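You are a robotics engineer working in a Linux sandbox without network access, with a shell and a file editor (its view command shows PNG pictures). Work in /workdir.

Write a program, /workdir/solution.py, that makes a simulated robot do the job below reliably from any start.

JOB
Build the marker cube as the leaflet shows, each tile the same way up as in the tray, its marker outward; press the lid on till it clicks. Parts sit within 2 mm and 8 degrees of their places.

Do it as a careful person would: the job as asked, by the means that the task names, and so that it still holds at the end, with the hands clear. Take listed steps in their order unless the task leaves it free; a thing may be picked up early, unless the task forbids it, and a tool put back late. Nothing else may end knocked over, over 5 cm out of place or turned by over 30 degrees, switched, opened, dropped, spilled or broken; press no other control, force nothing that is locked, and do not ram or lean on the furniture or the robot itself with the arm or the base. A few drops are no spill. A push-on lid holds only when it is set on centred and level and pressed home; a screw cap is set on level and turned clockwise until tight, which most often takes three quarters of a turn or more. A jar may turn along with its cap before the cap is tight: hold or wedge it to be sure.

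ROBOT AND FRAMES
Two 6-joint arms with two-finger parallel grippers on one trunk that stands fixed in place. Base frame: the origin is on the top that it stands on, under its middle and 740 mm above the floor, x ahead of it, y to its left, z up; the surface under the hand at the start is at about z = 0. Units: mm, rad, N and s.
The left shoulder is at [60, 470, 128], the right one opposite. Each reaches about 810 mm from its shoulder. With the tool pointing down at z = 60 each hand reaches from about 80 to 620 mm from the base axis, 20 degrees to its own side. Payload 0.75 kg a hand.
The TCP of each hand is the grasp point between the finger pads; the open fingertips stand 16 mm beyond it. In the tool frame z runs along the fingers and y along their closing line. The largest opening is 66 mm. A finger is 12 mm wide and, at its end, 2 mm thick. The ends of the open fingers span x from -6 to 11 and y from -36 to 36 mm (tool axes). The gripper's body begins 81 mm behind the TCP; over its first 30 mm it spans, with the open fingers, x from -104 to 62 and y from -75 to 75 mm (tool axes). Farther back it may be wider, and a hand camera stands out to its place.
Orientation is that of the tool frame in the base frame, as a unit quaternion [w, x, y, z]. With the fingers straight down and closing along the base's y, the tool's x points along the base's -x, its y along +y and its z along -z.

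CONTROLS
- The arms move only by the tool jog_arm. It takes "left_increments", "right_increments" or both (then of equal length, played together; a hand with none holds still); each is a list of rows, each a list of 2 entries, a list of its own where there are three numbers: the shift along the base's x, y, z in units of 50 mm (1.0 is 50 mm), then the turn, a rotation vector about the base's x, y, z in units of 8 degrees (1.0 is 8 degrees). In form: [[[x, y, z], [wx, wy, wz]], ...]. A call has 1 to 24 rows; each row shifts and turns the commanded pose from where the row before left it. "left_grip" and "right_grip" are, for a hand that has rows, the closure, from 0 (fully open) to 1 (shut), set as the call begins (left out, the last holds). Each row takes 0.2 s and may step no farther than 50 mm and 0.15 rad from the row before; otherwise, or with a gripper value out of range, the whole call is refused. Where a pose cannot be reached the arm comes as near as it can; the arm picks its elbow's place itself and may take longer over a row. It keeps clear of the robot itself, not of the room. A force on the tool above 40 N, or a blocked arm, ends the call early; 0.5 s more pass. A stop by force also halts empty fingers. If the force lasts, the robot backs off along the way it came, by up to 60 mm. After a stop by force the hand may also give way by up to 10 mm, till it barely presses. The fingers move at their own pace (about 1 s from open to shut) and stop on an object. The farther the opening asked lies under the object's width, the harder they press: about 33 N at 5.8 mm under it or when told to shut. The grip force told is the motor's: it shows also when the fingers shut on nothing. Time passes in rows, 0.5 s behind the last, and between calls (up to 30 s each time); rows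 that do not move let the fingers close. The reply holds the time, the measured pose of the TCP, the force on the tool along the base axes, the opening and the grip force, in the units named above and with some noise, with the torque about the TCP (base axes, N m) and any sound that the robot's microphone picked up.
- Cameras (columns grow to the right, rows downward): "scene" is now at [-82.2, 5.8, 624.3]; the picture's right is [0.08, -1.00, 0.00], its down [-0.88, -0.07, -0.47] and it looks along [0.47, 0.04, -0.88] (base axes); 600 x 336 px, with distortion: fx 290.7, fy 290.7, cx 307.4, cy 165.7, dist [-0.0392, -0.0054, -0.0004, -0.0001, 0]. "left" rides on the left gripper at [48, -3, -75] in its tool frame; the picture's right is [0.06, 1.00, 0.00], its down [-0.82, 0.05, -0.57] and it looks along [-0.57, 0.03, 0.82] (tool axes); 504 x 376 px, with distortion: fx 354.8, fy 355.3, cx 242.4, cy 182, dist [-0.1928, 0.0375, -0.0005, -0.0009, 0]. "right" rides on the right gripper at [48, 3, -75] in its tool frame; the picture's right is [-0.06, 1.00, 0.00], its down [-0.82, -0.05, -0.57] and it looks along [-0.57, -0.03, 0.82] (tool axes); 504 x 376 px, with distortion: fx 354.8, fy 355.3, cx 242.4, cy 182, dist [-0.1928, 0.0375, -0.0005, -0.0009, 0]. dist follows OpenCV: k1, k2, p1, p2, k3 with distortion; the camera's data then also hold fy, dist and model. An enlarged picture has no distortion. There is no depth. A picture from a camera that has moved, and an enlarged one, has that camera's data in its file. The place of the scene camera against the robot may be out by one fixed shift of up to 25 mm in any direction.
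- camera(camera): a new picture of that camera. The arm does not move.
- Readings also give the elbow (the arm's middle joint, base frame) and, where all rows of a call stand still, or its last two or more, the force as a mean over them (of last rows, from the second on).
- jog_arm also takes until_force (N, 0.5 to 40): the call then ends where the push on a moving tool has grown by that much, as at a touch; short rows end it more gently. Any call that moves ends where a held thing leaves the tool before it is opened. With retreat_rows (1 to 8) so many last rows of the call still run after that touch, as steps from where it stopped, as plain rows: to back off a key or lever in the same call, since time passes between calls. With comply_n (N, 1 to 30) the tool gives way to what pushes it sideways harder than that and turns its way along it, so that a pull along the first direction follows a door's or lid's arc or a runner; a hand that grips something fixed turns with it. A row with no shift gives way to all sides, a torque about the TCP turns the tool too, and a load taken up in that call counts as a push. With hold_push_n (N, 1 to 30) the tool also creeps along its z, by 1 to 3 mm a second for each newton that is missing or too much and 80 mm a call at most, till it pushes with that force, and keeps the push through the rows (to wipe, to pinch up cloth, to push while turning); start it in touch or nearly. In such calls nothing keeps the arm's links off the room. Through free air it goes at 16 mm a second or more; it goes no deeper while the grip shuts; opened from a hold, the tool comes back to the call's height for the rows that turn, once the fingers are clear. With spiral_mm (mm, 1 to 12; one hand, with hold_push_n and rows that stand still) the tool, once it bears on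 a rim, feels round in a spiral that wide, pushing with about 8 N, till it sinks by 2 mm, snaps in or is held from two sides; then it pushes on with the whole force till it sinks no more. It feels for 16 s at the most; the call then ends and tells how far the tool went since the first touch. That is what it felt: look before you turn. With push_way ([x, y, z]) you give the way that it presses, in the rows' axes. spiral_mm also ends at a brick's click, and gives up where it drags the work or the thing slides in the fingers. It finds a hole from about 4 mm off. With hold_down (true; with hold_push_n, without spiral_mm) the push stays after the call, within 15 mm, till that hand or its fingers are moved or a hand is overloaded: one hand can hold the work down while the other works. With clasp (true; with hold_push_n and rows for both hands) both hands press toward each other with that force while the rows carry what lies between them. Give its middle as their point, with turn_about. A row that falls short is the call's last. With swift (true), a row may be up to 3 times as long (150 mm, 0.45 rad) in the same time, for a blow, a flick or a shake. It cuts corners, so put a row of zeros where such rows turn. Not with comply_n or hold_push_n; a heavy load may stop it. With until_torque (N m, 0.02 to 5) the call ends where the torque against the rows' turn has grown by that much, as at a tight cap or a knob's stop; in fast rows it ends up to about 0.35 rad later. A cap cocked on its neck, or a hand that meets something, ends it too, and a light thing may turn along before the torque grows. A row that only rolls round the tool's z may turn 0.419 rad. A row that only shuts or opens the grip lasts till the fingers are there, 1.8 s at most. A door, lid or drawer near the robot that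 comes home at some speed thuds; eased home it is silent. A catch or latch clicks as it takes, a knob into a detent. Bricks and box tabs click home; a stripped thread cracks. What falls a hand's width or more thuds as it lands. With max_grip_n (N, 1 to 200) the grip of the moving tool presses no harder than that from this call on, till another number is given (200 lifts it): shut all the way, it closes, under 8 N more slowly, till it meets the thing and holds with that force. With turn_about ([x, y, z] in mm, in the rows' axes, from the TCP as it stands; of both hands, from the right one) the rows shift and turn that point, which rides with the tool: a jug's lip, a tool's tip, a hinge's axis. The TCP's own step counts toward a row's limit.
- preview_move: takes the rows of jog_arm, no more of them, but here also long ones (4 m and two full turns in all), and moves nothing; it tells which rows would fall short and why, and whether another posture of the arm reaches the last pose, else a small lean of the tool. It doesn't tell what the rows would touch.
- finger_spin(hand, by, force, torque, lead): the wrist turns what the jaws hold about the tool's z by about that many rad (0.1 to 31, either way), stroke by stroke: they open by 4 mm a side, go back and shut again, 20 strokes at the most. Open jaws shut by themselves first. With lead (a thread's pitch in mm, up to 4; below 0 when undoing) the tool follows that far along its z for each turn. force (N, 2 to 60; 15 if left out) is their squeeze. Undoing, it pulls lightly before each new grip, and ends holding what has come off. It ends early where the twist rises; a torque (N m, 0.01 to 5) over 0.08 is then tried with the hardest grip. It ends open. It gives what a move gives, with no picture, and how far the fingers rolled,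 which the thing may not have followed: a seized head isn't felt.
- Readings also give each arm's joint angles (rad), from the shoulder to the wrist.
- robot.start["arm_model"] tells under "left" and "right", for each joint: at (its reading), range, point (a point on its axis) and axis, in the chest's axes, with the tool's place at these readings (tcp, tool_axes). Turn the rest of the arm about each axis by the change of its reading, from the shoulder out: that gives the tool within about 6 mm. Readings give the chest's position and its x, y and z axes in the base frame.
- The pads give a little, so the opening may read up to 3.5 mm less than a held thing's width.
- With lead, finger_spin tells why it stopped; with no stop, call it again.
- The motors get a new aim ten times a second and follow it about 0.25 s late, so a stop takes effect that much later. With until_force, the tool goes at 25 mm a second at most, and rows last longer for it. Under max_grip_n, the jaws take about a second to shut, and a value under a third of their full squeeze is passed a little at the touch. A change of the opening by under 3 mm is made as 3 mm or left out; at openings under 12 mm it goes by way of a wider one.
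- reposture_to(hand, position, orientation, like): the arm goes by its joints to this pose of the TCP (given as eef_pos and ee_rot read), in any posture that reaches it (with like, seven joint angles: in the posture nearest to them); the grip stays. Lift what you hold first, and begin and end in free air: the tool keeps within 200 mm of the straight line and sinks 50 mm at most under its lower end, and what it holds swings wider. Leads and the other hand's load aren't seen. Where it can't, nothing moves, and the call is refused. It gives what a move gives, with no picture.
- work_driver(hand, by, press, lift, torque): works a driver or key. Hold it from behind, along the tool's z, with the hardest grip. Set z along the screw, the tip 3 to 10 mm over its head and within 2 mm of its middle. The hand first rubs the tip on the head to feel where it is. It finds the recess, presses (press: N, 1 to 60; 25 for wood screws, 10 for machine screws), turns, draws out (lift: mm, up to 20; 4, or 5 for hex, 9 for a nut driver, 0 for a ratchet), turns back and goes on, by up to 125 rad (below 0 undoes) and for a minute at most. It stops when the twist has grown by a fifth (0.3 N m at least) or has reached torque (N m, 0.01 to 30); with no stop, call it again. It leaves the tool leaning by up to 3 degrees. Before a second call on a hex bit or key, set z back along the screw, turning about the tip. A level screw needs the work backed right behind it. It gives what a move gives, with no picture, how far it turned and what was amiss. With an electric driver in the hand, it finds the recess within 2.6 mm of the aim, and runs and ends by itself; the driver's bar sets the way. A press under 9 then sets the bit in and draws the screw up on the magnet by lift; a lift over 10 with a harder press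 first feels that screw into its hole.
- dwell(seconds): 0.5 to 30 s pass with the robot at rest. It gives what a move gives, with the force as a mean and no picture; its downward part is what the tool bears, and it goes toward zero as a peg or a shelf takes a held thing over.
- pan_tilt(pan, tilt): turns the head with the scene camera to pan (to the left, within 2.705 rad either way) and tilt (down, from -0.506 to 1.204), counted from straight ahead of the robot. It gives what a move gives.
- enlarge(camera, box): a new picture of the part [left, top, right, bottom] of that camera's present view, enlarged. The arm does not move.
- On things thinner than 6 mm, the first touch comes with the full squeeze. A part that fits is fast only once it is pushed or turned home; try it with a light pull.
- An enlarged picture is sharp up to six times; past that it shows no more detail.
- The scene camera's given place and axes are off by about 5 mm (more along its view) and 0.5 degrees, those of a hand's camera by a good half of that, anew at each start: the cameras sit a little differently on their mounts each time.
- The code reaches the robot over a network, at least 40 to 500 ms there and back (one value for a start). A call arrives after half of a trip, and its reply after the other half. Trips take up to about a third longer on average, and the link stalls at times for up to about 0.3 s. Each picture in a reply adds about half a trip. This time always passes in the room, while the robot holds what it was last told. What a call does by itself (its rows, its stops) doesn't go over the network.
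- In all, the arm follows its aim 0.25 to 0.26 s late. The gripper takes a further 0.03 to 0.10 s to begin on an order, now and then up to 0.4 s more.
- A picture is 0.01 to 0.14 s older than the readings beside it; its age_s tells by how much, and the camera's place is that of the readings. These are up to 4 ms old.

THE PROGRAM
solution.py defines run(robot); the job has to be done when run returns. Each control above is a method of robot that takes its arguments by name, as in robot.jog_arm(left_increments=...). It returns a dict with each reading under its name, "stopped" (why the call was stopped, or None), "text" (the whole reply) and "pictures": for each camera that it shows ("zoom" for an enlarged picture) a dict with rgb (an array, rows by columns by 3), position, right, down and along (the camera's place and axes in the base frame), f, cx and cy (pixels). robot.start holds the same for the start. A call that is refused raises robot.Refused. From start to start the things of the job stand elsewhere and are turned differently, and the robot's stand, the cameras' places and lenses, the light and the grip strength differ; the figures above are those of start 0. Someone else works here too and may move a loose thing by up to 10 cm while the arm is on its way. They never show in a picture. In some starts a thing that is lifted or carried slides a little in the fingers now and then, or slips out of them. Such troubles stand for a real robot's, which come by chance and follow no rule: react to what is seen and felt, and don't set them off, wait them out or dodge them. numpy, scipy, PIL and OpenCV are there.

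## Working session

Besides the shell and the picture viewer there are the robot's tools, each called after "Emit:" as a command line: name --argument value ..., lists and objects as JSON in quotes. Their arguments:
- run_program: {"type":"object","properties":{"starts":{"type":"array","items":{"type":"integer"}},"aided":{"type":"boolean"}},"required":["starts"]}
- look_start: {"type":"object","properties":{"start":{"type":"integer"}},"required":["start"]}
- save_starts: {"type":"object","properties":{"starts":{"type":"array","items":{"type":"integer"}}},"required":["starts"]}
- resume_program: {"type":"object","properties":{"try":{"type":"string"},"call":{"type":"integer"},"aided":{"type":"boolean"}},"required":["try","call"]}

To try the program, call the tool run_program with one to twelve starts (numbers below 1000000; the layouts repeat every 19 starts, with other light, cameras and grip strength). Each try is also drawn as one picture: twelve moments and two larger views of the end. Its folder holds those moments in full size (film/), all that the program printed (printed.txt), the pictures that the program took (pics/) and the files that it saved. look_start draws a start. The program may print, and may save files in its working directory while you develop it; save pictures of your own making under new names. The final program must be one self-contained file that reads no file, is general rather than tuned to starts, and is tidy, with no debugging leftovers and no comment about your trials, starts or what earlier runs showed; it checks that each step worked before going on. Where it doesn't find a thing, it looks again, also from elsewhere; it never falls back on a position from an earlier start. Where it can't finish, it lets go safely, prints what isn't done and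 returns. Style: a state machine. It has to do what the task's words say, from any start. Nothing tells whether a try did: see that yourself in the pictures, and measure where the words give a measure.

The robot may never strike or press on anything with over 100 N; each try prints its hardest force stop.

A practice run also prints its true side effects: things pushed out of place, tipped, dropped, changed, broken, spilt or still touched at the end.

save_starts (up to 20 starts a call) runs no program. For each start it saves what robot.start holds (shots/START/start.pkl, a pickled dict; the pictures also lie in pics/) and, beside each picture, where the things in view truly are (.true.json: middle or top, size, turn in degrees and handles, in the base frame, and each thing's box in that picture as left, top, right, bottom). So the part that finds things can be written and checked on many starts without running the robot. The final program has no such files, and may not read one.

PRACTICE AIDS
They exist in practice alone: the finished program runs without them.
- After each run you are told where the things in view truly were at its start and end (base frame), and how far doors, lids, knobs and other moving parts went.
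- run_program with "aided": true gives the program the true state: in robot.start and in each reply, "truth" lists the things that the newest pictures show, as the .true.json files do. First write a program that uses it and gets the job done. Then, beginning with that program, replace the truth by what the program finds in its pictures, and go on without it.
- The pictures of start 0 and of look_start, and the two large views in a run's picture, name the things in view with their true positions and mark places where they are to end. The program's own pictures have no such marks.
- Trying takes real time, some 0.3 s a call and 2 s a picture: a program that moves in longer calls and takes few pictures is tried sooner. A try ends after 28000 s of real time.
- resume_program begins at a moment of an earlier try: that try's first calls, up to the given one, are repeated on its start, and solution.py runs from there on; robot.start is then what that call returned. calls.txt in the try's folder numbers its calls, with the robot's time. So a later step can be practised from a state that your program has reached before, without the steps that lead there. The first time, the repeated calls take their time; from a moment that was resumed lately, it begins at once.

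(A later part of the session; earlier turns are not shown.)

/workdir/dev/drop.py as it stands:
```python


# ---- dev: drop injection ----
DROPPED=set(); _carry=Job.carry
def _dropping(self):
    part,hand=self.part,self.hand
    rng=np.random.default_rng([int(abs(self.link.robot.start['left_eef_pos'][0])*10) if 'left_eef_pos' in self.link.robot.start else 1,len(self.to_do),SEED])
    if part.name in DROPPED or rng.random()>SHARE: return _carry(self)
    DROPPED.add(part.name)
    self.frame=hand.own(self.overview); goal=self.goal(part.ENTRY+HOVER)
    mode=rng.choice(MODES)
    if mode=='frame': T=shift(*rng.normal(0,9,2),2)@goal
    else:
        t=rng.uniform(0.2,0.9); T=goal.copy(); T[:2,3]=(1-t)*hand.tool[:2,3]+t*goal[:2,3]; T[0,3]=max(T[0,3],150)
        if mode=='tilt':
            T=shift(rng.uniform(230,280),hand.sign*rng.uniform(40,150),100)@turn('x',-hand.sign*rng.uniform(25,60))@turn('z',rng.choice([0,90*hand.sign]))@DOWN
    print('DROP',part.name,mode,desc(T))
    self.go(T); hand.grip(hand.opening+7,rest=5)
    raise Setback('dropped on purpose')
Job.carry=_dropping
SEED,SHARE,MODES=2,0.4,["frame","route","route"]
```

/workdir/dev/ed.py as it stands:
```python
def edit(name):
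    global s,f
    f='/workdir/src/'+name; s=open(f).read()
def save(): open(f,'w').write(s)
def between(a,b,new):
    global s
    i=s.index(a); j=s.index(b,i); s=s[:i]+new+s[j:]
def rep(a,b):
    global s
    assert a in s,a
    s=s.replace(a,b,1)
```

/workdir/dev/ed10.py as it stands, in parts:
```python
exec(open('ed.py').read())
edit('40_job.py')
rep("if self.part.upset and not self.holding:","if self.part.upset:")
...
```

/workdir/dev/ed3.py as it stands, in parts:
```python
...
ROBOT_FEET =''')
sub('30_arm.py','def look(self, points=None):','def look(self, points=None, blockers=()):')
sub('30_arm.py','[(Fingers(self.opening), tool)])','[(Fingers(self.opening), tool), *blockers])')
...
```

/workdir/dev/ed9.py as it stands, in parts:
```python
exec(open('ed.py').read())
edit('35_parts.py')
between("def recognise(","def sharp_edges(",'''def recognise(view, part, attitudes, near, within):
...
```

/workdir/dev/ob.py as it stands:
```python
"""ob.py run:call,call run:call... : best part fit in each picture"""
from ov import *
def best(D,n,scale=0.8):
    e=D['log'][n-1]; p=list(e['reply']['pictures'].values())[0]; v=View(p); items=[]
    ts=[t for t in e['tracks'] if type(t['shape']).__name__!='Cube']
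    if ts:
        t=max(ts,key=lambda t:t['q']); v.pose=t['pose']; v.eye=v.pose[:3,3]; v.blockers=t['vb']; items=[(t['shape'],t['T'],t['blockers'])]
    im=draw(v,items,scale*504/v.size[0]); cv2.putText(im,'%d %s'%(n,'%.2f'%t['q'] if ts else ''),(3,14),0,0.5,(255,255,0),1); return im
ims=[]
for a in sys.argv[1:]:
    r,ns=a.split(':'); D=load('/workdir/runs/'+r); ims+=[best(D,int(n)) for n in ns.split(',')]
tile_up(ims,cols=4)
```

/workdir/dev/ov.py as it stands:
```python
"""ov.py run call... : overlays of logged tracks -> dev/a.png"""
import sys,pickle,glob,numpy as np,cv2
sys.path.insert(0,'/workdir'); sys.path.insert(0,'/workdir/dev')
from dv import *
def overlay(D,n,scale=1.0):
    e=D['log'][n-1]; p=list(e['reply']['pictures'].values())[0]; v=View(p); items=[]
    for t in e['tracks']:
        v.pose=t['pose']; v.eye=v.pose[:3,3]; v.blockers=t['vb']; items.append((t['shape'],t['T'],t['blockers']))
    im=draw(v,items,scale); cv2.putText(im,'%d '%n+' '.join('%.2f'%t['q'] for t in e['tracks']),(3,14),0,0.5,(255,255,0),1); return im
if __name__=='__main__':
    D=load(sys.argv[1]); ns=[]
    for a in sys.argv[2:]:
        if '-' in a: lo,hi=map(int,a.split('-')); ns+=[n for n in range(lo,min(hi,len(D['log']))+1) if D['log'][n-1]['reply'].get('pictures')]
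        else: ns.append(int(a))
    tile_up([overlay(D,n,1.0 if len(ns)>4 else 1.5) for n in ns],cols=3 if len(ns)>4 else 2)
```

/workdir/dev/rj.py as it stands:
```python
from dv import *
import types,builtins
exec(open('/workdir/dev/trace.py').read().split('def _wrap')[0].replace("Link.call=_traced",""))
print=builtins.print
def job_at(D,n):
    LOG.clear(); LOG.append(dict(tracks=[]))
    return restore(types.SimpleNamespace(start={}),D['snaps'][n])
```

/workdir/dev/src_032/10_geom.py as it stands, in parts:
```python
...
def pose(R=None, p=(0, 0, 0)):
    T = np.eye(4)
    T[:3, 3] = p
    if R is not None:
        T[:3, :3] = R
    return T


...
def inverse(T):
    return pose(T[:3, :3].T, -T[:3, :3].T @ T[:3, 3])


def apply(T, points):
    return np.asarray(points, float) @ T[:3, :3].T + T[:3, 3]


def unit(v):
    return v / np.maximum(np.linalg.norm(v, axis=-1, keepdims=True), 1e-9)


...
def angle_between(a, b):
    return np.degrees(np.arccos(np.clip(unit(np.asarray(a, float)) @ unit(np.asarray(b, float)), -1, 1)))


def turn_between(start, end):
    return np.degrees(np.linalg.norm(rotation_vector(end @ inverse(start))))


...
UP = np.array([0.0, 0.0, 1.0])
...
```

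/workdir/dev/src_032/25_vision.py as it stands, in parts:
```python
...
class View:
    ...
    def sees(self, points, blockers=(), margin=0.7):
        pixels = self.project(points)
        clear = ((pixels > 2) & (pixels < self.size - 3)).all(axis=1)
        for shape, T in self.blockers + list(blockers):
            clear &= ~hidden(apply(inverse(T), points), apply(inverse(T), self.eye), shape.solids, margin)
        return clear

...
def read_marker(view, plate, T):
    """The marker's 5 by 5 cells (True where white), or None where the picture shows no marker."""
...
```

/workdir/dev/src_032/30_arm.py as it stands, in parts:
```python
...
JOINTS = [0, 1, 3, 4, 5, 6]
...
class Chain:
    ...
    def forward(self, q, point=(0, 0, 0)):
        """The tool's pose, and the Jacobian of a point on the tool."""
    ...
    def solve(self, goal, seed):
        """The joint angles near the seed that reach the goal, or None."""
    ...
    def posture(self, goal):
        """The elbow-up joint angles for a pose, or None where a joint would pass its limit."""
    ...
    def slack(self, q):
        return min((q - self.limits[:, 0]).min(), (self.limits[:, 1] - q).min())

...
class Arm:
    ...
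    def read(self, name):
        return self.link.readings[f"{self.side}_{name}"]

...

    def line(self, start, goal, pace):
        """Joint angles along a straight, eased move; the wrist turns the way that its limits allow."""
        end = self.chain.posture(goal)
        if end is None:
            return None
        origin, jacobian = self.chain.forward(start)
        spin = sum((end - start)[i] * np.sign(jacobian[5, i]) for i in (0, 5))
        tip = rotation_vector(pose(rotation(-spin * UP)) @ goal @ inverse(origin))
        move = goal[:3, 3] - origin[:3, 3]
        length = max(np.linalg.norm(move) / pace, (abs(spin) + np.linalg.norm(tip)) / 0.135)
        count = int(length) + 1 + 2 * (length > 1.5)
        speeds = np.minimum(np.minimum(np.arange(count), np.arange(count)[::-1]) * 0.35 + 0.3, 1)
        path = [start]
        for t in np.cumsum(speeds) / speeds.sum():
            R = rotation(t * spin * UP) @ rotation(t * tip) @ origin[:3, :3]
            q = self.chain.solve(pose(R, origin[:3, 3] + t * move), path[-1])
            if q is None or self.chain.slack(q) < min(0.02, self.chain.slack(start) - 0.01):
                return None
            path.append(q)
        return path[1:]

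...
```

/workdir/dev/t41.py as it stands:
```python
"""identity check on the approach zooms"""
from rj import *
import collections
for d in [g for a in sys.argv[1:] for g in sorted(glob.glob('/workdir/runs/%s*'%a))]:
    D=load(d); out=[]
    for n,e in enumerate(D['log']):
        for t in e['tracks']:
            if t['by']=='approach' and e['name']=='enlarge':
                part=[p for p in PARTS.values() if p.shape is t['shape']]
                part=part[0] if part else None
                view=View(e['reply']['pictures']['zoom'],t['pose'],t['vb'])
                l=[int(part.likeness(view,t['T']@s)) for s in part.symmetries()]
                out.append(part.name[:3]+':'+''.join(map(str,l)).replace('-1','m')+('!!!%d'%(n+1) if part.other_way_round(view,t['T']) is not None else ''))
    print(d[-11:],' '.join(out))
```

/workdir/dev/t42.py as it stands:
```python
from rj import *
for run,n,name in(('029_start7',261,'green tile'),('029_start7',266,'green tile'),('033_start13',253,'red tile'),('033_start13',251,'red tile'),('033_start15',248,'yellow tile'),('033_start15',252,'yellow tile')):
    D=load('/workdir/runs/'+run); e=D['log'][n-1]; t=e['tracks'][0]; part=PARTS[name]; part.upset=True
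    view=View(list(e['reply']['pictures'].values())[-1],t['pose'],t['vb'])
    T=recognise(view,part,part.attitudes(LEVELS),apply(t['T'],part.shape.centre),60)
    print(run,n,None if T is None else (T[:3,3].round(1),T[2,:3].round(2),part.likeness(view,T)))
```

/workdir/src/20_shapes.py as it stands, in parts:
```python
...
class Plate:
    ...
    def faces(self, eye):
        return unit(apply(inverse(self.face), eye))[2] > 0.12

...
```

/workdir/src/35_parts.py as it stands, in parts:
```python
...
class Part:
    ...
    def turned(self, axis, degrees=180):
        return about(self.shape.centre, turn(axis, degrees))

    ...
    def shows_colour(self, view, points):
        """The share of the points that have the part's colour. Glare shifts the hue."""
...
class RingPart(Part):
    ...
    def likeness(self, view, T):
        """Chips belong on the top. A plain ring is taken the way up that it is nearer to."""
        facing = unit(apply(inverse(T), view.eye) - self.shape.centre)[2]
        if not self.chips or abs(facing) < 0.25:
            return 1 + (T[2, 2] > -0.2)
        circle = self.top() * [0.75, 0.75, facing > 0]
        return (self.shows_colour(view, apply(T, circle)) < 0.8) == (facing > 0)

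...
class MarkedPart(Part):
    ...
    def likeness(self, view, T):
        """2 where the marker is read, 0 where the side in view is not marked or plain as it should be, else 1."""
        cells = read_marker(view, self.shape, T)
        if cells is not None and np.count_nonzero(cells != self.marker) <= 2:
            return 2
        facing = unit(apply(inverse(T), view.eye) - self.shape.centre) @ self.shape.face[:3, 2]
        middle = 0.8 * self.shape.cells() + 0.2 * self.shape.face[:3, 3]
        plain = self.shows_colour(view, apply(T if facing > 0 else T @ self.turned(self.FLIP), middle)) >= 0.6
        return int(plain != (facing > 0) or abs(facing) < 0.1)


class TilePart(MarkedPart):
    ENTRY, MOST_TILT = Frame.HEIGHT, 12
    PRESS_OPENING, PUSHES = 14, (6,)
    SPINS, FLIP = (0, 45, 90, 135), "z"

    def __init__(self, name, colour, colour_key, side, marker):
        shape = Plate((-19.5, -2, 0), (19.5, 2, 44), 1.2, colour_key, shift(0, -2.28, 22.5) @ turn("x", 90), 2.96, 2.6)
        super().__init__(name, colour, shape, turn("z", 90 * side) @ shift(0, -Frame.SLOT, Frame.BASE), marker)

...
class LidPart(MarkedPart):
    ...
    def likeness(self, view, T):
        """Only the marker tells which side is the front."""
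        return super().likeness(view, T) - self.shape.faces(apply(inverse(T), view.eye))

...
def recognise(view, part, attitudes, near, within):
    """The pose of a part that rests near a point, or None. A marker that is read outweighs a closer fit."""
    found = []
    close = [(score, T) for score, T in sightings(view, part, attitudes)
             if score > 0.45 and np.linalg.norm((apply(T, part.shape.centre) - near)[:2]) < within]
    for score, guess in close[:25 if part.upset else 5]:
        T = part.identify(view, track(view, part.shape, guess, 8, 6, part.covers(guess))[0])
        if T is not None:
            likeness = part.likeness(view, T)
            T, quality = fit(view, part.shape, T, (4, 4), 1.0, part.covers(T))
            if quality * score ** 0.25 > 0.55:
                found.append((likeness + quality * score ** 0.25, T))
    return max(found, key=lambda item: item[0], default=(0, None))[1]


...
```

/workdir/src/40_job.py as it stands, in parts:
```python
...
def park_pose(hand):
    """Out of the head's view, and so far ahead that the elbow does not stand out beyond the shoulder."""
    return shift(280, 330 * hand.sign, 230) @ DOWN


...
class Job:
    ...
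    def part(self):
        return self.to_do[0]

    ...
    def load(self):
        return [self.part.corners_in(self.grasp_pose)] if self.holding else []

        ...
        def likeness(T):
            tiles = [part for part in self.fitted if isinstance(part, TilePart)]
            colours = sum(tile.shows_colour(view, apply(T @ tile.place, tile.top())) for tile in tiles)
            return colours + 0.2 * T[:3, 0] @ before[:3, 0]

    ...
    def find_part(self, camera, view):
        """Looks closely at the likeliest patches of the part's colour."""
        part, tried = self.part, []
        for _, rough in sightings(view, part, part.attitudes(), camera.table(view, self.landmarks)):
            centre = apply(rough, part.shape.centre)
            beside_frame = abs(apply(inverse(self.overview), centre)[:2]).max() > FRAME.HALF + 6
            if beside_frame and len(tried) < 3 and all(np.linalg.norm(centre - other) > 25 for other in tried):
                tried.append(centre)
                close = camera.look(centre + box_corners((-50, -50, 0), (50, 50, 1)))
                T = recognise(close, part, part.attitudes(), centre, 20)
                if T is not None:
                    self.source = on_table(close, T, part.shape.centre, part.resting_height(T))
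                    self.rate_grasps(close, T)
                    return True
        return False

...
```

```bash
cd /workdir/dev; cat > t44.py <<'EOF'
from rj import *
def line2(self,start,goal,pace):
    end=self.chain.posture(goal)
    if end is None: return None
    poses=[self.chain.forward(q)[0] for q in np.linspace(start,end,9)]
    origin,move=poses[0][:3,3],(goal-poses[0])[:3,3]
    length=max(np.linalg.norm(move)/pace,sum(map(turn_between,poses,poses[1:]))/7.7)
    count=int(length)+1+2*(length>1.5)
    speeds=np.minimum(np.minimum(np.arange(count),np.arange(count)[::-1])*0.35+0.3,1)
    path=[start]
    for t in np.cumsum(speeds)/speeds.sum():
        R=self.chain.forward(start+t*(end-start))[0][:3,:3]
        q=self.chain.solve(pose(R,origin+t*move),path[-1])
        if q is None or self.chain.slack(q)<min(0.02,self.chain.slack(start)-0.01): return None
        path.append(q)
    return path[1:]
tot=0
for d in [g for a in sys.argv[1:] for g in sorted(glob.glob('/workdir/runs/%s*'%a))]:
    D=load(d); job=job_at(D,sorted(D['snaps'])[-1]); out=[]
    for h in job.hands:
        last=None
        for n,e in enumerate(D['log']):
            if 'last' not in e: continue
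            q=np.array(e['last'][h.side+'_joint angles'])[JOINTS]
            if last is not None and abs(q-last).max()>0.15:
                G=h.chain.forward(q)[0]; a,b=h.line(last,G,35),line2(h,last,G,35); tot+=1
                if a is None or b is None:
                    if (a is None)!=(b is None): out.append('%d:%s'%(n+1,'old fails' if a is None else 'NEW FAILS'))
                else:
                    m=turn_between(h.chain.forward(a[len(a)//2])[0],h.chain.forward(b[len(b)//2])[0]) if len(a)==len(b) else 0
                    tilt=lambda p:max(angle_between(h.chain.forward(x)[0][:3,2],-UP) for x in p)
                    step=lambda p:abs(np.diff([last]+p,axis=0)).max()
                    if abs(tilt(a)-tilt(b))>3 or abs(len(a)-len(b))>4 or step(b)>step(a)+0.1: out.append('%d:(%d,%d tilt %.0f,%.0f step %.2f,%.2f)'%(n+1,len(a),len(b),tilt(a),tilt(b),step(a),step(b)))
            last=q
    print(d[-11:],*out)
print(tot)
job=job_at(load('/workdir/runs/035_start13'),431); h=job.hand; p=line2(h,h.joints,park_pose(h),35); print(p and len(p))
EOF
python t44.py 032_start8 034 035 033_start1
```

```text
032_start82
032_start83
032_start84
032_start85
032_start86
032_start87
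032_start88
032_start89
034_start10 144:(18,9 tilt 44,44 step 0.12,0.22) 148:(27,17 tilt 43,42 step 0.21,0.19)
034_start11
034_start13 127:(26,20 tilt 47,47 step 0.17,0.15) 183:(22,17 tilt 24,24 step 0.15,0.11) 193:(22,16 tilt 23,23 step 0.18,0.17) 208:(24,19 tilt 58,58 step 0.12,0.09) 274:(16,10 tilt 57,57 step 0.13,0.15) 288:(17,11 tilt 56,56 step 0.20,0.14) 349:(21,15 tilt 44,44 step 0.14,0.11) 357:(21,15 tilt 44,44 step 0.14,0.11) 116:(21,15 tilt 50,50 step 0.11,0.11) 118:(7,2 tilt 55,55 step 0.07,0.16) 131:(25,17 tilt 48,48 step 0.19,0.17) 210:(25,12 tilt 64,64 step 0.21,0.18) 211:(10,5 tilt 78,78 step 0.13,0.22) 225:(24,18 tilt 77,79 step 0.15,0.16) 273:(13,7 tilt 57,57 step 0.11,0.17)
034_start14 172:(21,15 tilt 41,41 step 0.12,0.11) 186:(22,15 tilt 44,43 step 0.14,0.11)
034_start15 237:(22,14 tilt 53,53 step 0.19,0.22) 239:(4,1 tilt 53,49 step 0.05,0.15) 245:(26,20 tilt 49,48 step 0.21,0.16)
/034_start7 149:(17,12 tilt 37,36 step 0.18,0.18) 167:(4,2 tilt 12,9 step 0.08,0.11) 298:(23,18 tilt 22,22 step 0.19,0.13)
035_start13 413:(27,14 tilt 69,69 step 0.17,0.16) 428:(29,14 tilt 88,88 step 0.15,0.22) 416:(13,7 tilt 89,89 step 0.09,0.17)
033_start10
033_start11
033_start12
033_start13 131:(15,10 tilt 46,46 step 0.12,0.15) 198:(24,19 tilt 69,69 step 0.11,0.10) 213:(23,18 tilt 83,84 step 0.16,0.18) 132:(21,14 tilt 48,48 step 0.11,0.11) 134:(6,1 tilt 54,54 step 0.05,0.19) 146:(21,14 tilt 47,47 step 0.18,0.17) 200:(26,13 tilt 67,67 step 0.19,0.18) 203:(9,1 tilt 85,84 step 0.05,0.34) 205:(5,1 tilt 84,84 step 0.05,0.15) 216:(23,18 tilt 83,84 step 0.14,0.17) 336:(23,18 tilt 24,24 step 0.16,0.12)
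033_start14
033_start15 60:(22,17 tilt 39,39 step 0.10,0.13) 264:(20,12 tilt 56,56 step 0.17,0.22) 279:(16,11 tilt 54,53 step 0.13,0.14) 275:(24,15 tilt 55,55 step 0.14,0.14)
033_start16 173:(20,15 tilt 40,40 step 0.12,0.11) 243:(26,21 tilt 35,35 step 0.11,0.12) 257:(14,9 tilt 46,46 step 0.11,0.15) 306:(15,10 tilt 56,56 step 0.12,0.13) 320:(25,15 tilt 56,56 step 0.25,0.19)
867
27
```

```bash
cd /workdir/dev; cat > ed11.py <<'EOF'
exec(open('ed.py').read())
edit('30_arm.py')
between("    def line(self, start, goal, pace):","            if q is None or self.chain.slack(q)",'''    def line(self, start, goal, pace):
        """Joint angles along a straight, eased move; the tool turns as it would if all joints turned evenly."""
        end = self.chain.posture(goal)
        if end is None:
            return None
        origin = self.chain.forward(start)[0]
        move = (goal - origin)[:3, 3]
        length = max(np.linalg.norm(move) / pace, turn_between(origin, goal) / 7.7, abs(end - start).max() / 0.16)
        count = int(length) + 1 + 2 * (length > 1.5)
        speeds = np.minimum(np.minimum(np.arange(count), np.arange(count)[::-1]) * 0.35 + 0.3, 1)
        path = [start]
        for t in np.cumsum(speeds) / speeds.sum():
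            R = self.chain.forward(start + t * (end - start))[0][:3, :3]
            q = self.chain.solve(pose(R, origin[:3, 3] + t * move), path[-1])
''')
save()
EOF
python ed11.py; sed -n '/def line/,/return path/p' ../src/30_arm.py; sed -i 's/^SEED,SHARE,MODES=.*/SEED,SHARE,MODES=2,0.4,["frame","route","route"]/' drop.py; cd ..; dev/mk.sh drop
```

```text
    def line(self, start, goal, pace):
        """Joint angles along a straight, eased move; the tool turns as it would if all joints turned evenly."""
        end = self.chain.posture(goal)
        if end is None:
            return None
        origin = self.chain.forward(start)[0]
        move = (goal - origin)[:3, 3]
        length = max(np.linalg.norm(move) / pace, turn_between(origin, goal) / 7.7, abs(end - start).max() / 0.16)
        count = int(length) + 1 + 2 * (length > 1.5)
        speeds = np.minimum(np.minimum(np.arange(count), np.arange(count)[::-1]) * 0.35 + 0.3, 1)
        path = [start]
        for t in np.cumsum(speeds) / speeds.sum():
            R = self.chain.forward(start + t * (end - start))[0][:3, :3]
            q = self.chain.solve(pose(R, origin[:3, 3] + t * move), path[-1])
            if q is None or self.chain.slack(q) < min(0.02, self.chain.slack(start) - 0.01):
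                return None
            path.append(q)
        return path[1:]
```

Emit:
run_program --starts '[7,10,13,14,15,17]'

```text
start 7: the program ran to its end; ended at 851 s after 617 calls; force stops 0; side effects: none; picture: runs/036_start7/film.png
truly, at the start (base frame, mm): cube frame middle [170.0, -27.0, 25.0], turned -113.0 degrees; brass ballast middle [67.0, 157.0, 11.0], turned 95.0 degrees; rubber damper middle [93.0, 232.0, 9.0], turned -90.0 degrees; motion sensor middle [185.0, 232.0, 9.0], turned -90.0 degrees; red marker tile middle [195.0, -153.0, 26.0], turned -88.0 degrees; green marker tile middle [108.0, -240.0, 26.0], turned -88.0 degrees; yellow marker tile middle [198.0, -237.0, 26.0], turned -88.0 degrees; orange marker tile middle [105.0, -156.0, 26.0], turned -88.0 degrees; cube lid middle [185.0, 152.0, 11.0], turned -90.0 degrees; marker cube leaflet middle [416.0, 40.0, 133.0], turned -100.0 degrees; marker tile tray middle [151.0, -197.0, 7.0], turned -88.0 degrees; cube core tray middle [145.0, 190.0, 6.0], turned -90.0 degrees
truly, at the end (base frame, mm): cube frame middle [168.0, -23.0, 25.0], turned -114.0 degrees; red marker tile middle [147.0, -14.0, 28.0], turned -114.0 degrees; cube lid middle [168.0, -23.0, 50.0], turned -113.0 degrees; marker tile tray middle [152.0, -195.0, 7.0], turned -88.0 degrees; cube core tray middle [145.0, 190.0, 6.0], turned -90.0 degrees; marker cube leaflet middle [416.0, 40.0, 133.0], turned -100.0 degrees
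carry: dropped on purpose
carry: dropped on purpose
carry: dropped on purpose
inspect: the yellow tile is not at its place
carry: dropped on purpose
inspect: the orange tile is not at its place
carry: dropped on purpose
the cube is built

start 10: the program ran to its end; ended at 496 s after 422 calls; force stops 1, the hardest at 40 N; side effects: none; picture: runs/036_start10/film.png
truly, at the start (base frame, mm): cube frame middle [192.0, -30.0, 25.0], turned -120.0 degrees; brass ballast middle [87.0, 52.0, 7.0], turned 18.0 degrees; rubber damper middle [98.0, 239.0, 9.0], turned -92.0 degrees; motion sensor middle [190.0, 235.0, 9.0], turned -92.0 degrees; red marker tile middle [208.0, -152.0, 26.0], turned -89.0 degrees; green marker tile middle [119.0, -237.0, 26.0], turned -89.0 degrees; yellow marker tile middle [209.0, -236.0, 26.0], turned -89.0 degrees; orange marker tile middle [118.0, -153.0, 26.0], turned -89.0 degrees; cube lid middle [156.0, 150.0, 11.0], turned 140.0 degrees; marker cube leaflet middle [427.0, 7.0, 133.0], turned -92.0 degrees; cube core tray middle [148.0, 195.0, 6.0], turned -92.0 degrees; marker tile tray middle [164.0, -194.0, 7.0], turned -89.0 degrees
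truly, at the end (base frame, mm): cube frame middle [191.0, -26.0, 25.0], turned -123.0 degrees; brass ballast middle [191.0, -26.0, 13.0], turned -18.0 degrees; rubber damper middle [191.0, -27.0, 25.0], turned -125.0 degrees; motion sensor middle [191.0, -26.0, 34.0], turned -121.0 degrees; red marker tile middle [171.0, -13.0, 28.0], turned -123.0 degrees; green marker tile middle [176.0, -58.0, 20.0], turned -55.0 degrees; yellow marker tile middle [221.0, -216.0, 26.0], turned -89.0 degrees; orange marker tile middle [127.0, -134.0, 26.0], turned -89.0 degrees; cube lid middle [156.0, 150.0, 11.0], turned 140.0 degrees; marker tile tray middle [173.0, -175.0, 7.0], turned -89.0 degrees; cube core tray middle [148.0, 195.0, 6.0], turned -92.0 degrees; marker cube leaflet middle [427.0, 7.0, 133.0], turned -92.0 degrees
carry: dropped on purpose
carry: dropped on purpose
carry: dropped on purpose
grasp: the fingers do not get to the green tile
grasp: the fingers do not get to the green tile
grasp: stopped in row 2 (right hand): the force on the tool passed its limit at 40 N (the readings are from after the stop); the commanded pose is now the measured one
grasp: the fingers do not get to the green tile
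not fitted: green tile, yellow tile, orange tile, lid

start 13: the program ran to its end; ended at 930 s after 969 calls; force stops 0; side effects: none; picture: runs/036_start13/film.png
truly, at the start (base frame, mm): cube frame middle [200.0, 39.0, 25.0], turned -90.0 degrees; brass ballast middle [87.0, 44.0, 7.0], turned 4.0 degrees; rubber damper middle [101.0, 232.0, 9.0], turned -91.0 degrees; motion sensor middle [192.0, 230.0, 9.0], turned -91.0 degrees; red marker tile middle [191.0, -141.0, 26.0], turned -89.0 degrees; green marker tile middle [103.0, -226.0, 26.0], turned -89.0 degrees; yellow marker tile middle [193.0, -225.0, 26.0], turned -89.0 degrees; orange marker tile middle [101.0, -142.0, 26.0], turned -89.0 degrees; cube lid middle [191.0, 150.0, 11.0], turned -91.0 degrees; marker cube leaflet middle [395.0, -31.0, 133.0], turned -89.0 degrees; marker tile tray middle [147.0, -183.0, 7.0], turned -89.0 degrees; cube core tray middle [151.0, 189.0, 6.0], turned -91.0 degrees
truly, at the end (base frame, mm): cube frame middle [197.0, 29.0, 25.0], turned -93.0 degrees; brass ballast middle [196.0, 29.0, 13.0], turned -8.0 degrees; rubber damper middle [197.0, 29.0, 25.0], turned 97.0 degrees; red marker tile middle [173.0, 30.0, 28.0], turned -93.0 degrees; orange marker tile middle [198.0, 53.0, 28.0], turned 177.0 degrees; cube lid middle [197.0, 29.0, 51.0], turned -93.0 degrees; cube core tray middle [154.0, 185.0, 6.0], turned -93.0 degrees; marker tile tray middle [147.0, -185.0, 7.0], turned -89.0 degrees; marker cube leaflet middle [406.0, -38.0, 133.0], turned -90.0 degrees
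carry: dropped on purpose
inspect: the rubber damper is not at its place
carry: dropped on purpose
grasp: the fingers do not get to the motion sensor
grasp: the fingers do not get to the motion sensor
carry: dropped on purpose
inspect: the red tile is not at its place
carry: dropped on purpose
inspect: the green tile is not at its place
hand_over: the green tile is held the other way round
carry: dropped on purpose
carry: dropped on purpose
the cube is built

start 14: the program ran to its end; ended at 848 s after 555 calls; force stops 0; side effects: none; picture: runs/036_start14/film.png
truly, at the start (base frame, mm): cube frame middle [101.0, 8.0, 25.0], turned -78.0 degrees; brass ballast middle [64.0, 156.0, 11.0], turned 67.0 degrees; rubber damper middle [61.0, 226.0, 9.0], turned -89.0 degrees; motion sensor middle [153.0, 228.0, 9.0], turned -89.0 degrees; red marker tile middle [150.0, -150.0, 26.0], turned -88.0 degrees; green marker tile middle [63.0, -237.0, 26.0], turned -88.0 degrees; yellow marker tile middle [153.0, -234.0, 26.0], turned -88.0 degrees; orange marker tile middle [60.0, -153.0, 26.0], turned -88.0 degrees; cube lid middle [155.0, 148.0, 11.0], turned -89.0 degrees; marker cube leaflet middle [418.0, -47.0, 133.0], turned -87.0 degrees; cube core tray middle [114.0, 185.0, 6.0], turned -89.0 degrees; marker tile tray middle [106.0, -193.0, 7.0], turned -88.0 degrees
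truly, at the end (base frame, mm): cube frame middle [103.0, 10.0, 25.0], turned -82.0 degrees; motion sensor middle [103.0, 10.0, 34.0], turned -86.0 degrees; red marker tile middle [79.0, 6.0, 28.0], turned -81.0 degrees; green marker tile middle [176.0, -136.0, 11.0], turned 1.0 degrees; yellow marker tile middle [156.0, -237.0, 26.0], turned -89.0 degrees; orange marker tile middle [62.0, -155.0, 26.0], turned -89.0 degrees; cube lid middle [155.0, 148.0, 11.0], turned -89.0 degrees; cube core tray middle [114.0, 185.0, 6.0], turned -89.0 degrees; marker tile tray middle [108.0, -196.0, 7.0], turned -89.0 degrees; marker cube leaflet middle [418.0, -47.0, 133.0], turned -87.0 degrees
carry: dropped on purpose
plan: no hand can bring the red tile to its place
carry: dropped on purpose
inspect: the green tile is not at its place
grasp: the fingers do not get to the green tile
inspect: the green tile is not at its place
grasp: the fingers do not get to the green tile
inspect: the green tile is not at its place
hand_over: the green tile is held the other way round
hand_over: the green tile is held the other way round
hand_over: the green tile is held the other way round
hand_over: the green tile is held the other way round
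hand_over: the green tile is held the other way round
hand_over: the green tile is held the other way round
not fitted: green tile, yellow tile, orange tile, lid

start 15: the program ran to its end; ended at 556 s after 430 calls; force stops 0; side effects: none; picture: runs/036_start15/film.png
truly, at the start (base frame, mm): cube frame middle [213.0, -20.0, 25.0], turned -78.0 degrees; brass ballast middle [65.0, 139.0, 11.0], turned -64.0 degrees; rubber damper middle [93.0, 232.0, 9.0], turned -90.0 degrees; motion sensor middle [185.0, 232.0, 9.0], turned -90.0 degrees; red marker tile middle [197.0, -145.0, 26.0], turned -90.0 degrees; green marker tile middle [108.0, -230.0, 26.0], turned -90.0 degrees; yellow marker tile middle [198.0, -229.0, 26.0], turned -90.0 degrees; orange marker tile middle [107.0, -146.0, 26.0], turned -90.0 degrees; cube lid middle [162.0, 142.0, 11.0], turned 99.0 degrees; marker cube leaflet middle [403.0, 5.0, 133.0], turned -88.0 degrees; marker tile tray middle [152.0, -187.0, 7.0], turned -90.0 degrees; cube core tray middle [145.0, 190.0, 6.0], turned -90.0 degrees
truly, at the end (base frame, mm): cube frame middle [212.0, -16.0, 25.0], turned -78.0 degrees; red marker tile middle [189.0, -21.0, 28.0], turned -78.0 degrees; green marker tile middle [217.0, -39.0, 28.0], turned 12.0 degrees; orange marker tile middle [207.0, 7.0, 28.0], turned -168.0 degrees; cube lid middle [212.0, -16.0, 50.0], turned -78.0 degrees; marker tile tray middle [152.0, -189.0, 7.0], turned -89.0 degrees; cube core tray middle [145.0, 190.0, 6.0], turned -90.0 degrees; marker cube leaflet middle [403.0, 5.0, 133.0], turned -88.0 degrees
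carry: dropped on purpose
inspect: the brass ballast is not at its place
carry: dropped on purpose
inspect: the rubber damper is not at its place
carry: dropped on purpose
inspect: the yellow tile is not at its place
carry: dropped on purpose
the cube is built

start 17: the program ran to its end; ended at 399 s after 474 calls; force stops 1, the hardest at 42 N; side effects: none; picture: runs/036_start17/film.png
truly, at the start (base frame, mm): cube frame middle [171.0, 26.0, 25.0], turned -75.0 degrees; brass ballast middle [68.0, 168.0, 11.0], turned 71.0 degrees; rubber damper middle [93.0, 232.0, 9.0], turned -90.0 degrees; motion sensor middle [185.0, 232.0, 9.0], turned -90.0 degrees; red marker tile middle [190.0, -148.0, 26.0], turned -90.0 degrees; green marker tile middle [100.0, -232.0, 26.0], turned -90.0 degrees; yellow marker tile middle [190.0, -232.0, 26.0], turned -90.0 degrees; orange marker tile middle [100.0, -148.0, 26.0], turned -90.0 degrees; cube lid middle [196.0, 134.0, 11.0], turned -94.0 degrees; marker cube leaflet middle [416.0, -3.0, 133.0], turned -104.0 degrees; cube core tray middle [145.0, 190.0, 6.0], turned -90.0 degrees; marker tile tray middle [145.0, -190.0, 7.0], turned -90.0 degrees
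truly, at the end (base frame, mm): cube frame middle [171.0, 26.0, 25.0], turned -75.0 degrees; brass ballast middle [192.0, 30.0, 13.0], turned 122.0 degrees; rubber damper middle [93.0, 232.0, 9.0], turned -90.0 degrees; motion sensor middle [185.0, 232.0, 9.0], turned -90.0 degrees; red marker tile middle [184.0, -161.0, 26.0], turned -91.0 degrees; green marker tile middle [92.0, -235.0, 30.0], turned -75.0 degrees; yellow marker tile middle [182.0, -240.0, 31.0], turned -92.0 degrees; orange marker tile middle [93.0, -159.0, 26.0], turned -91.0 degrees; cube lid middle [196.0, 134.0, 11.0], turned -94.0 degrees; marker tile tray middle [135.0, -202.0, 7.0], turned -91.0 degrees; cube core tray middle [145.0, 190.0, 6.0], turned -90.0 degrees; marker cube leaflet middle [416.0, -3.0, 133.0], turned -104.0 degrees
carry: dropped on purpose
plan: no hand can bring the brass ballast to its place
approach: the brass ballast is not where it was
plan: no hand can bring the brass ballast to its place
grasp: stopped in row 6 (right hand): the force on the tool passed its limit at 42 N (the readings are from after the stop); the commanded pose is now the measured one
plan: no hand can bring the brass ballast to its place
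grasp: stopped in row 3 (right hand): the held thing left the tool; the commanded pose is now the measured one
hand_over: the brass ballast is not in the fingers as it was
not fitted: brass ballast, rubber damper, motion sensor, red tile, green tile, yellow tile, orange tile, lid
```

```bash
cd /workdir/dev; for s in 14 17; do echo == $s; awk '/DROP/{n=NR} {a[NR]=$0} END{for(i=n;i<=NR;i++)print a[i]}' ../runs/036_start$s/trace.txt | sed -E 's/recognise \[[^]]*\]/recognise/' | cut -c1-170 | grep -v "best_frame\|INSPECTED\|genexpr\|find_at\|RECOVER\|SURVEY\|INSPECT\|preview\|recognise None" | awk '/other way round/{c++} c<3' | tail -42; done
```

```text
== 14
      315 recognise [ 169.  -111.1   12.7] yaw -0 up [-0.28  0.96 -0.01]
      317 approach Plate q 0.99 [ 168.8 -110.9   11.6] yaw -0 up [-0.28  0.96  0.  ]
317 GRASP green tile t=467
   settle 3 left [-0.25 -1.21  5.  ]
grasp: the fingers do not get to the green tile
inspect: the green tile is not at its place
      332 recognise [ 176.6 -110.6    8.1] yaw 0 up [-0.25  0.97 -0.02]
332 PLAN green tile t=495
   plan left MEET source [ 175.9 -110.2    9.7] yaw 0 up [-0.25  0.97 -0.02] tool yaw 97 tip [ 0.   -2.74 11.22] place yaw -82 pitch 66
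357 APPROACH green tile t=495
      359 recognise [ 172.  -112.    12.3] yaw 0 up [-0.28  0.96 -0.06]
      361 approach Plate q 1.00 [ 171.6 -111.9   11.4] yaw -0 up [-0.27  0.96  0.02]
361 GRASP green tile t=519
   settle 1 left [ 0.68 -0.71  6.96]
grasp: the fingers do not get to the green tile
inspect: the green tile is not at its place
      374 recognise [ 176.7 -112.3    8. ] yaw 1 up [-0.25  0.97 -0.02]
374 PLAN green tile t=544
   plan right MEET source [ 175.9 -111.9    9.7] yaw 1 up [-0.25  0.97 -0.02] tool yaw 0 tip [ 0.76 -2.9  22.  ] place yaw 23 pitch 0
399 APPROACH green tile t=544
      401 recognise [ 165.2 -108.2    6.8] yaw -0 up [-0.25  0.97  0.01]
      403 approach Plate q 1.00 [ 164.8 -108.5    7.3] yaw 0 up [-0.25  0.97  0.  ]
403 GRASP green tile t=567
   settle 1 left [ 0.1  -0.8  -0.89]
407 HAND_OVER green tile t=575
      412 close_in Plate q 0.74 [256.3 -21.4 175.8] yaw 167 up [-0.56  0.44  0.7 ]
      414 close_in Plate q 0.95 [255.3 -22.2 175.6] yaw 168 up [-0.57  0.45  0.69]
      416 close_in Plate q 0.97 [255.5 -22.2 174.9] yaw 168 up [-0.57  0.45  0.69]
hand_over: the green tile is held the other way round
425 PLAN green tile t=619
   plan right MEET source [ 177.4 -109.2   12.4] yaw -180 up [ 0.25 -0.97  0.  ] tool yaw 0 tip [-1.08  3.74 22.79] place yaw -157 pitch -0
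434 HAND_OVER green tile t=619
      438 close_in Plate q 1.00 [242.8 -22.8 178.8] yaw -11 up [-0.25 -0.72  0.65]
      440 close_in Plate q 1.00 [243.3 -22.  179.3] yaw -11 up [-0.24 -0.72  0.64]
      442 close_in Plate q 1.00 [243.7 -21.5 180. ] yaw -11 up [-0.24 -0.73  0.64]
hand_over: the green tile is held the other way round
451 PLAN green tile t=661
   plan right MEET source [ 177.4 -109.2   12.4] yaw 0 up [-0.25  0.97  0.  ] tool yaw 0 tip [ 1.08 -3.74 22.79] place yaw 23 pitch -0
460 HAND_OVER green tile t=661
      464 close_in Plate q 0.80 [256.4 -19.6 177.4] yaw 167 up [-0.57  0.44  0.69]
      466 close_in Plate q 0.96 [256.1 -19.2 177.3] yaw 168 up [-0.57  0.44  0.69]
      468 close_in Plate q 0.99 [256.2 -18.8 177.7] yaw 168 up [-0.57  0.44  0.69]
== 17
   [358 pan_tilt] None ['stops so far: 1, the hardest at 42 N']
   [364 jog_arm] None ['stops so far: 1, the hardest at 42 N']
   [367 jog_arm] None ['stops so far: 1, the hardest at 42 N']
   [370 jog_arm] None ['stops so far: 1, the hardest at 42 N']
   [371 reposture_to] None ['stops so far: 1, the hardest at 42 N']
   [373 jog_arm] None ['stops so far: 1, the hardest at 42 N']
      375 recognise [ 193.6 -223.    14.3] yaw -91 up [-0.05  0.94  0.34]
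375 PLAN brass ballast t=339
   plan right MEET source [ 193.6 -222.9   14.2] yaw -91 up [-0.05  0.94  0.34] tool yaw 98 tip [-1.75  3.6   7.  ] place yaw 131 pitch 0
424 APPROACH brass ballast t=339
   [425 jog_arm] None ['stops so far: 1, the hardest at 42 N']
      426 recognise [ 191.6 -226.3   10.1] yaw -91 up [-0.05  0.96  0.29]
   [427 jog_arm] None ['stops so far: 1, the hardest at 42 N']
      428 approach Ring q 0.62 [ 189.9 -231.3    5.6] yaw -91 up [-0.05  0.95  0.3 ]
428 GRASP brass ballast t=353
   [429 jog_arm] None ['stops so far: 1, the hardest at 42 N']
   [430 jog_arm] None ['stops so far: 1, the hardest at 42 N']
   settle 1 left [ 0.32  0.25 -0.23]
   [431 jog_arm] None ['stops so far: 1, the hardest at 42 N']
   [432 jog_arm] stopped in row 3 (right hand): the held thing left the tool; the commanded pose is now the measured one ['stops so far: 1, the hardest at 42 N', 'stopped
grasp: stopped in row 3 (right hand): the held thing left the tool; the commanded pose is now the measured one
   [433 jog_arm] None ['stops so far: 1, the hardest at 42 N']
   [434 jog_arm] None ['stops so far: 1, the hardest at 42 N']
   [435 reposture_to] None ['stops so far: 1, the hardest at 42 N']
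   [436 pan_tilt] None ['stops so far: 1, the hardest at 42 N']
438 PLAN brass ballast t=368
   plan right MEET source [ 197.1 -237.1   10. ] yaw -91 up [-0.05  0.95  0.3 ] tool yaw 97 tip [-1.99  3.46  6.63] place yaw 131 pitch 0
463 HAND_OVER brass ballast t=368
   [464 jog_arm] None ['stops so far: 1, the hardest at 42 N']
   [465 jog_arm] None ['stops so far: 1, the hardest at 42 N']
      466 close_in Ring q 0.27 [221.5 -17.7 168.9] yaw 157 up [-0.37  0.63  0.68]
   [467 jog_arm] None ['stops so far: 1, the hardest at 42 N']
   [468 jog_arm] None ['stops so far: 1, the hardest at 42 N']
   [469 jog_arm] None ['stops so far: 1, the hardest at 42 N']
   [470 reposture_to] None ['stops so far: 1, the hardest at 42 N']
hand_over: the brass ballast is not in the fingers as it was
470 FINISH brass ballast t=387
   [471 jog_arm] None ['stops so far: 1, the hardest at 42 N']
   [472 jog_arm] None ['stops so far: 1, the hardest at 42 N']
   [473 jog_arm] None ['stops so far: 1, the hardest at 42 N']
   [474 reposture_to] None ['stops so far: 1, the hardest at 42 N']
not fitted: brass ballast, rubber damper, motion sensor, red tile, green tile, yellow tile, orange tile, lid
```

```bash
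cd /workdir/dev; python ob.py 036_start14:401,403,416,442 036_start10:$(grep "approach Plate" ../runs/036_start10/trace.txt | tail -4 | awk '{print $1}' | paste -sd,)
```

```text
(no output)
```

View /workdir/dev/a.png

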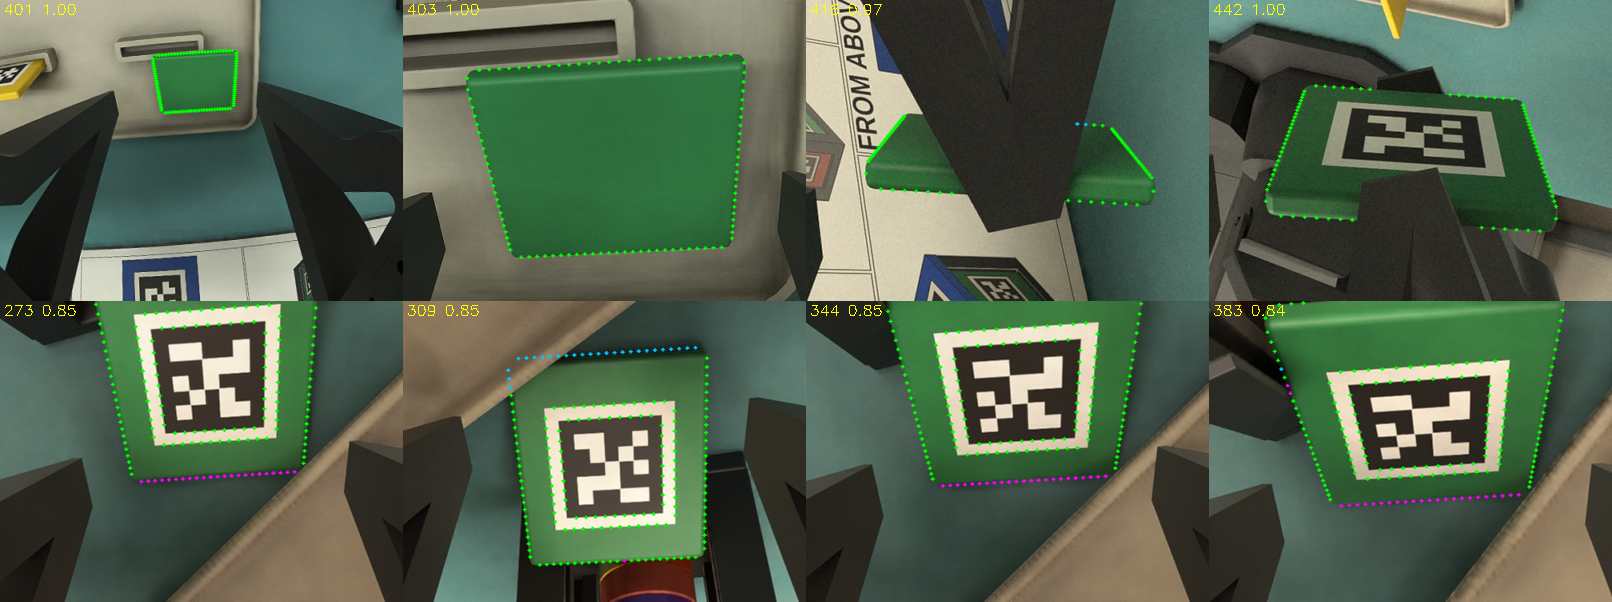

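```bash
cd /workdir/dev; cat > ed12.py <<'EOF'
exec(open('ed.py').read())
edit('35_parts.py')
between('''        """2 where the marker is read, 0 where''',"class TilePart",'''        """2 if the marker is read, 1 if the side in view is marked or plain as it should be, 0.5 if none shows."""
        cells = read_marker(view, self.shape, T)
        if cells is not None and np.count_nonzero(cells != self.marker) <= 2:
            return 2
        facing = unit(apply(inverse(T), view.eye) - self.shape.centre) @ self.shape.face[:3, 2]
        side = T if facing > 0 else T @ self.turned(self.FLIP)
        middle = apply(side, 0.8 * self.shape.cells() + 0.2 * self.shape.face[:3, 3])
        if abs(facing) < 0.1 or view.sees(middle).mean() < 0.4:
            return 0.5
        return int((self.shows_colour(view, middle) < 0.6) == (facing > 0))


''')
rep("return super().likeness(view, T) - self.shape.faces(apply(inverse(T), view.eye))",
    "return super().likeness(view, T) - (1 if self.shape.faces(apply(inverse(T), view.eye)) else 0.5)")
rep("""            likeness = part.likeness(view, T)
""","""            read = part.likeness(view, T) == 2
""")
rep("found.append((likeness + quality","found.append((read + quality")
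save()
edit('40_job.py')
rep("""        part, tried = self.part, []
""","""        part, tried = self.part, []
        taken = [apply(T, shape.centre) for shape, T in self.others if self.lifted]
""")
rep("> 25 for other in tried):","> 25 for other in tried + taken):")
save()
EOF
python ed12.py; awk 'length>120{print FILENAME": "FNR}' ../src/*.py; sed -i "s/int(part.likeness(view,t\['T'\]@s))/int(2*part.likeness(view,t['T']@s))/" t41.py; python t41.py 028 032 033 029 036| grep  '!!!'; python t41.py 032_start8[67]; python t42.py
```

```text
033_start13 bra:42 rub:42 rub:44 mot:20 mot:20 red:4020 red:2040!!!253 gre:4020 gre:2020 yel:4020
/029_start7 bra:42 rub:42 rub:44 mot:20 red:4020 gre:4020 gre:2040!!!266 yel:4020 ora:2020 lid:2000mmmm
032_start86 bra:42 rub:42 mot:20 red:4020 gre:4020 yel:4020 ora:2020 lid:2000mmmm
032_start87 bra:42 rub:42 mot:20 red:4020 gre:4020 yel:4020 ora:4020 lid:2000mmmm
029_start7 261 (array([121.4, -76.5,  45.3]), array([-0., -0., -1.]), 2)
029_start7 266 (array([120.3, -75.7,  46.7]), array([-0., -0., -1.]), 2)
033_start13 253 (array([180. , -21.2,  44.4]), array([-0.,  0., -1.]), 2)
033_start13 251 (array([180.2, -21.3,  44.2]), array([-0.  , -0.01, -1.  ]), 1)
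033_start15 248 (array([155.5, -44.9,   5.7]), array([-0.04,  0.02,  1.  ]), 0.5)
033_start15 252 (array([159.1, -63.7,  17.2]), array([-1.  , -0.02, -0.  ]), 2)
```

```bash
cd /workdir; sed -i 's/            return 1 + (T\[2, 2\] > -0.2)/            return 1 if T[2, 2] > -0.2 else 0.5/' src/35_parts.py; grep -n "else 0.5" src/35_parts.py; dev/mk.sh
```

```text
136:            return 1 if T[2, 2] > -0.2 else 0.5
233:        return super().likeness(view, T) - (1 if self.shape.faces(apply(inverse(T), view.eye)) else 0.5)
```

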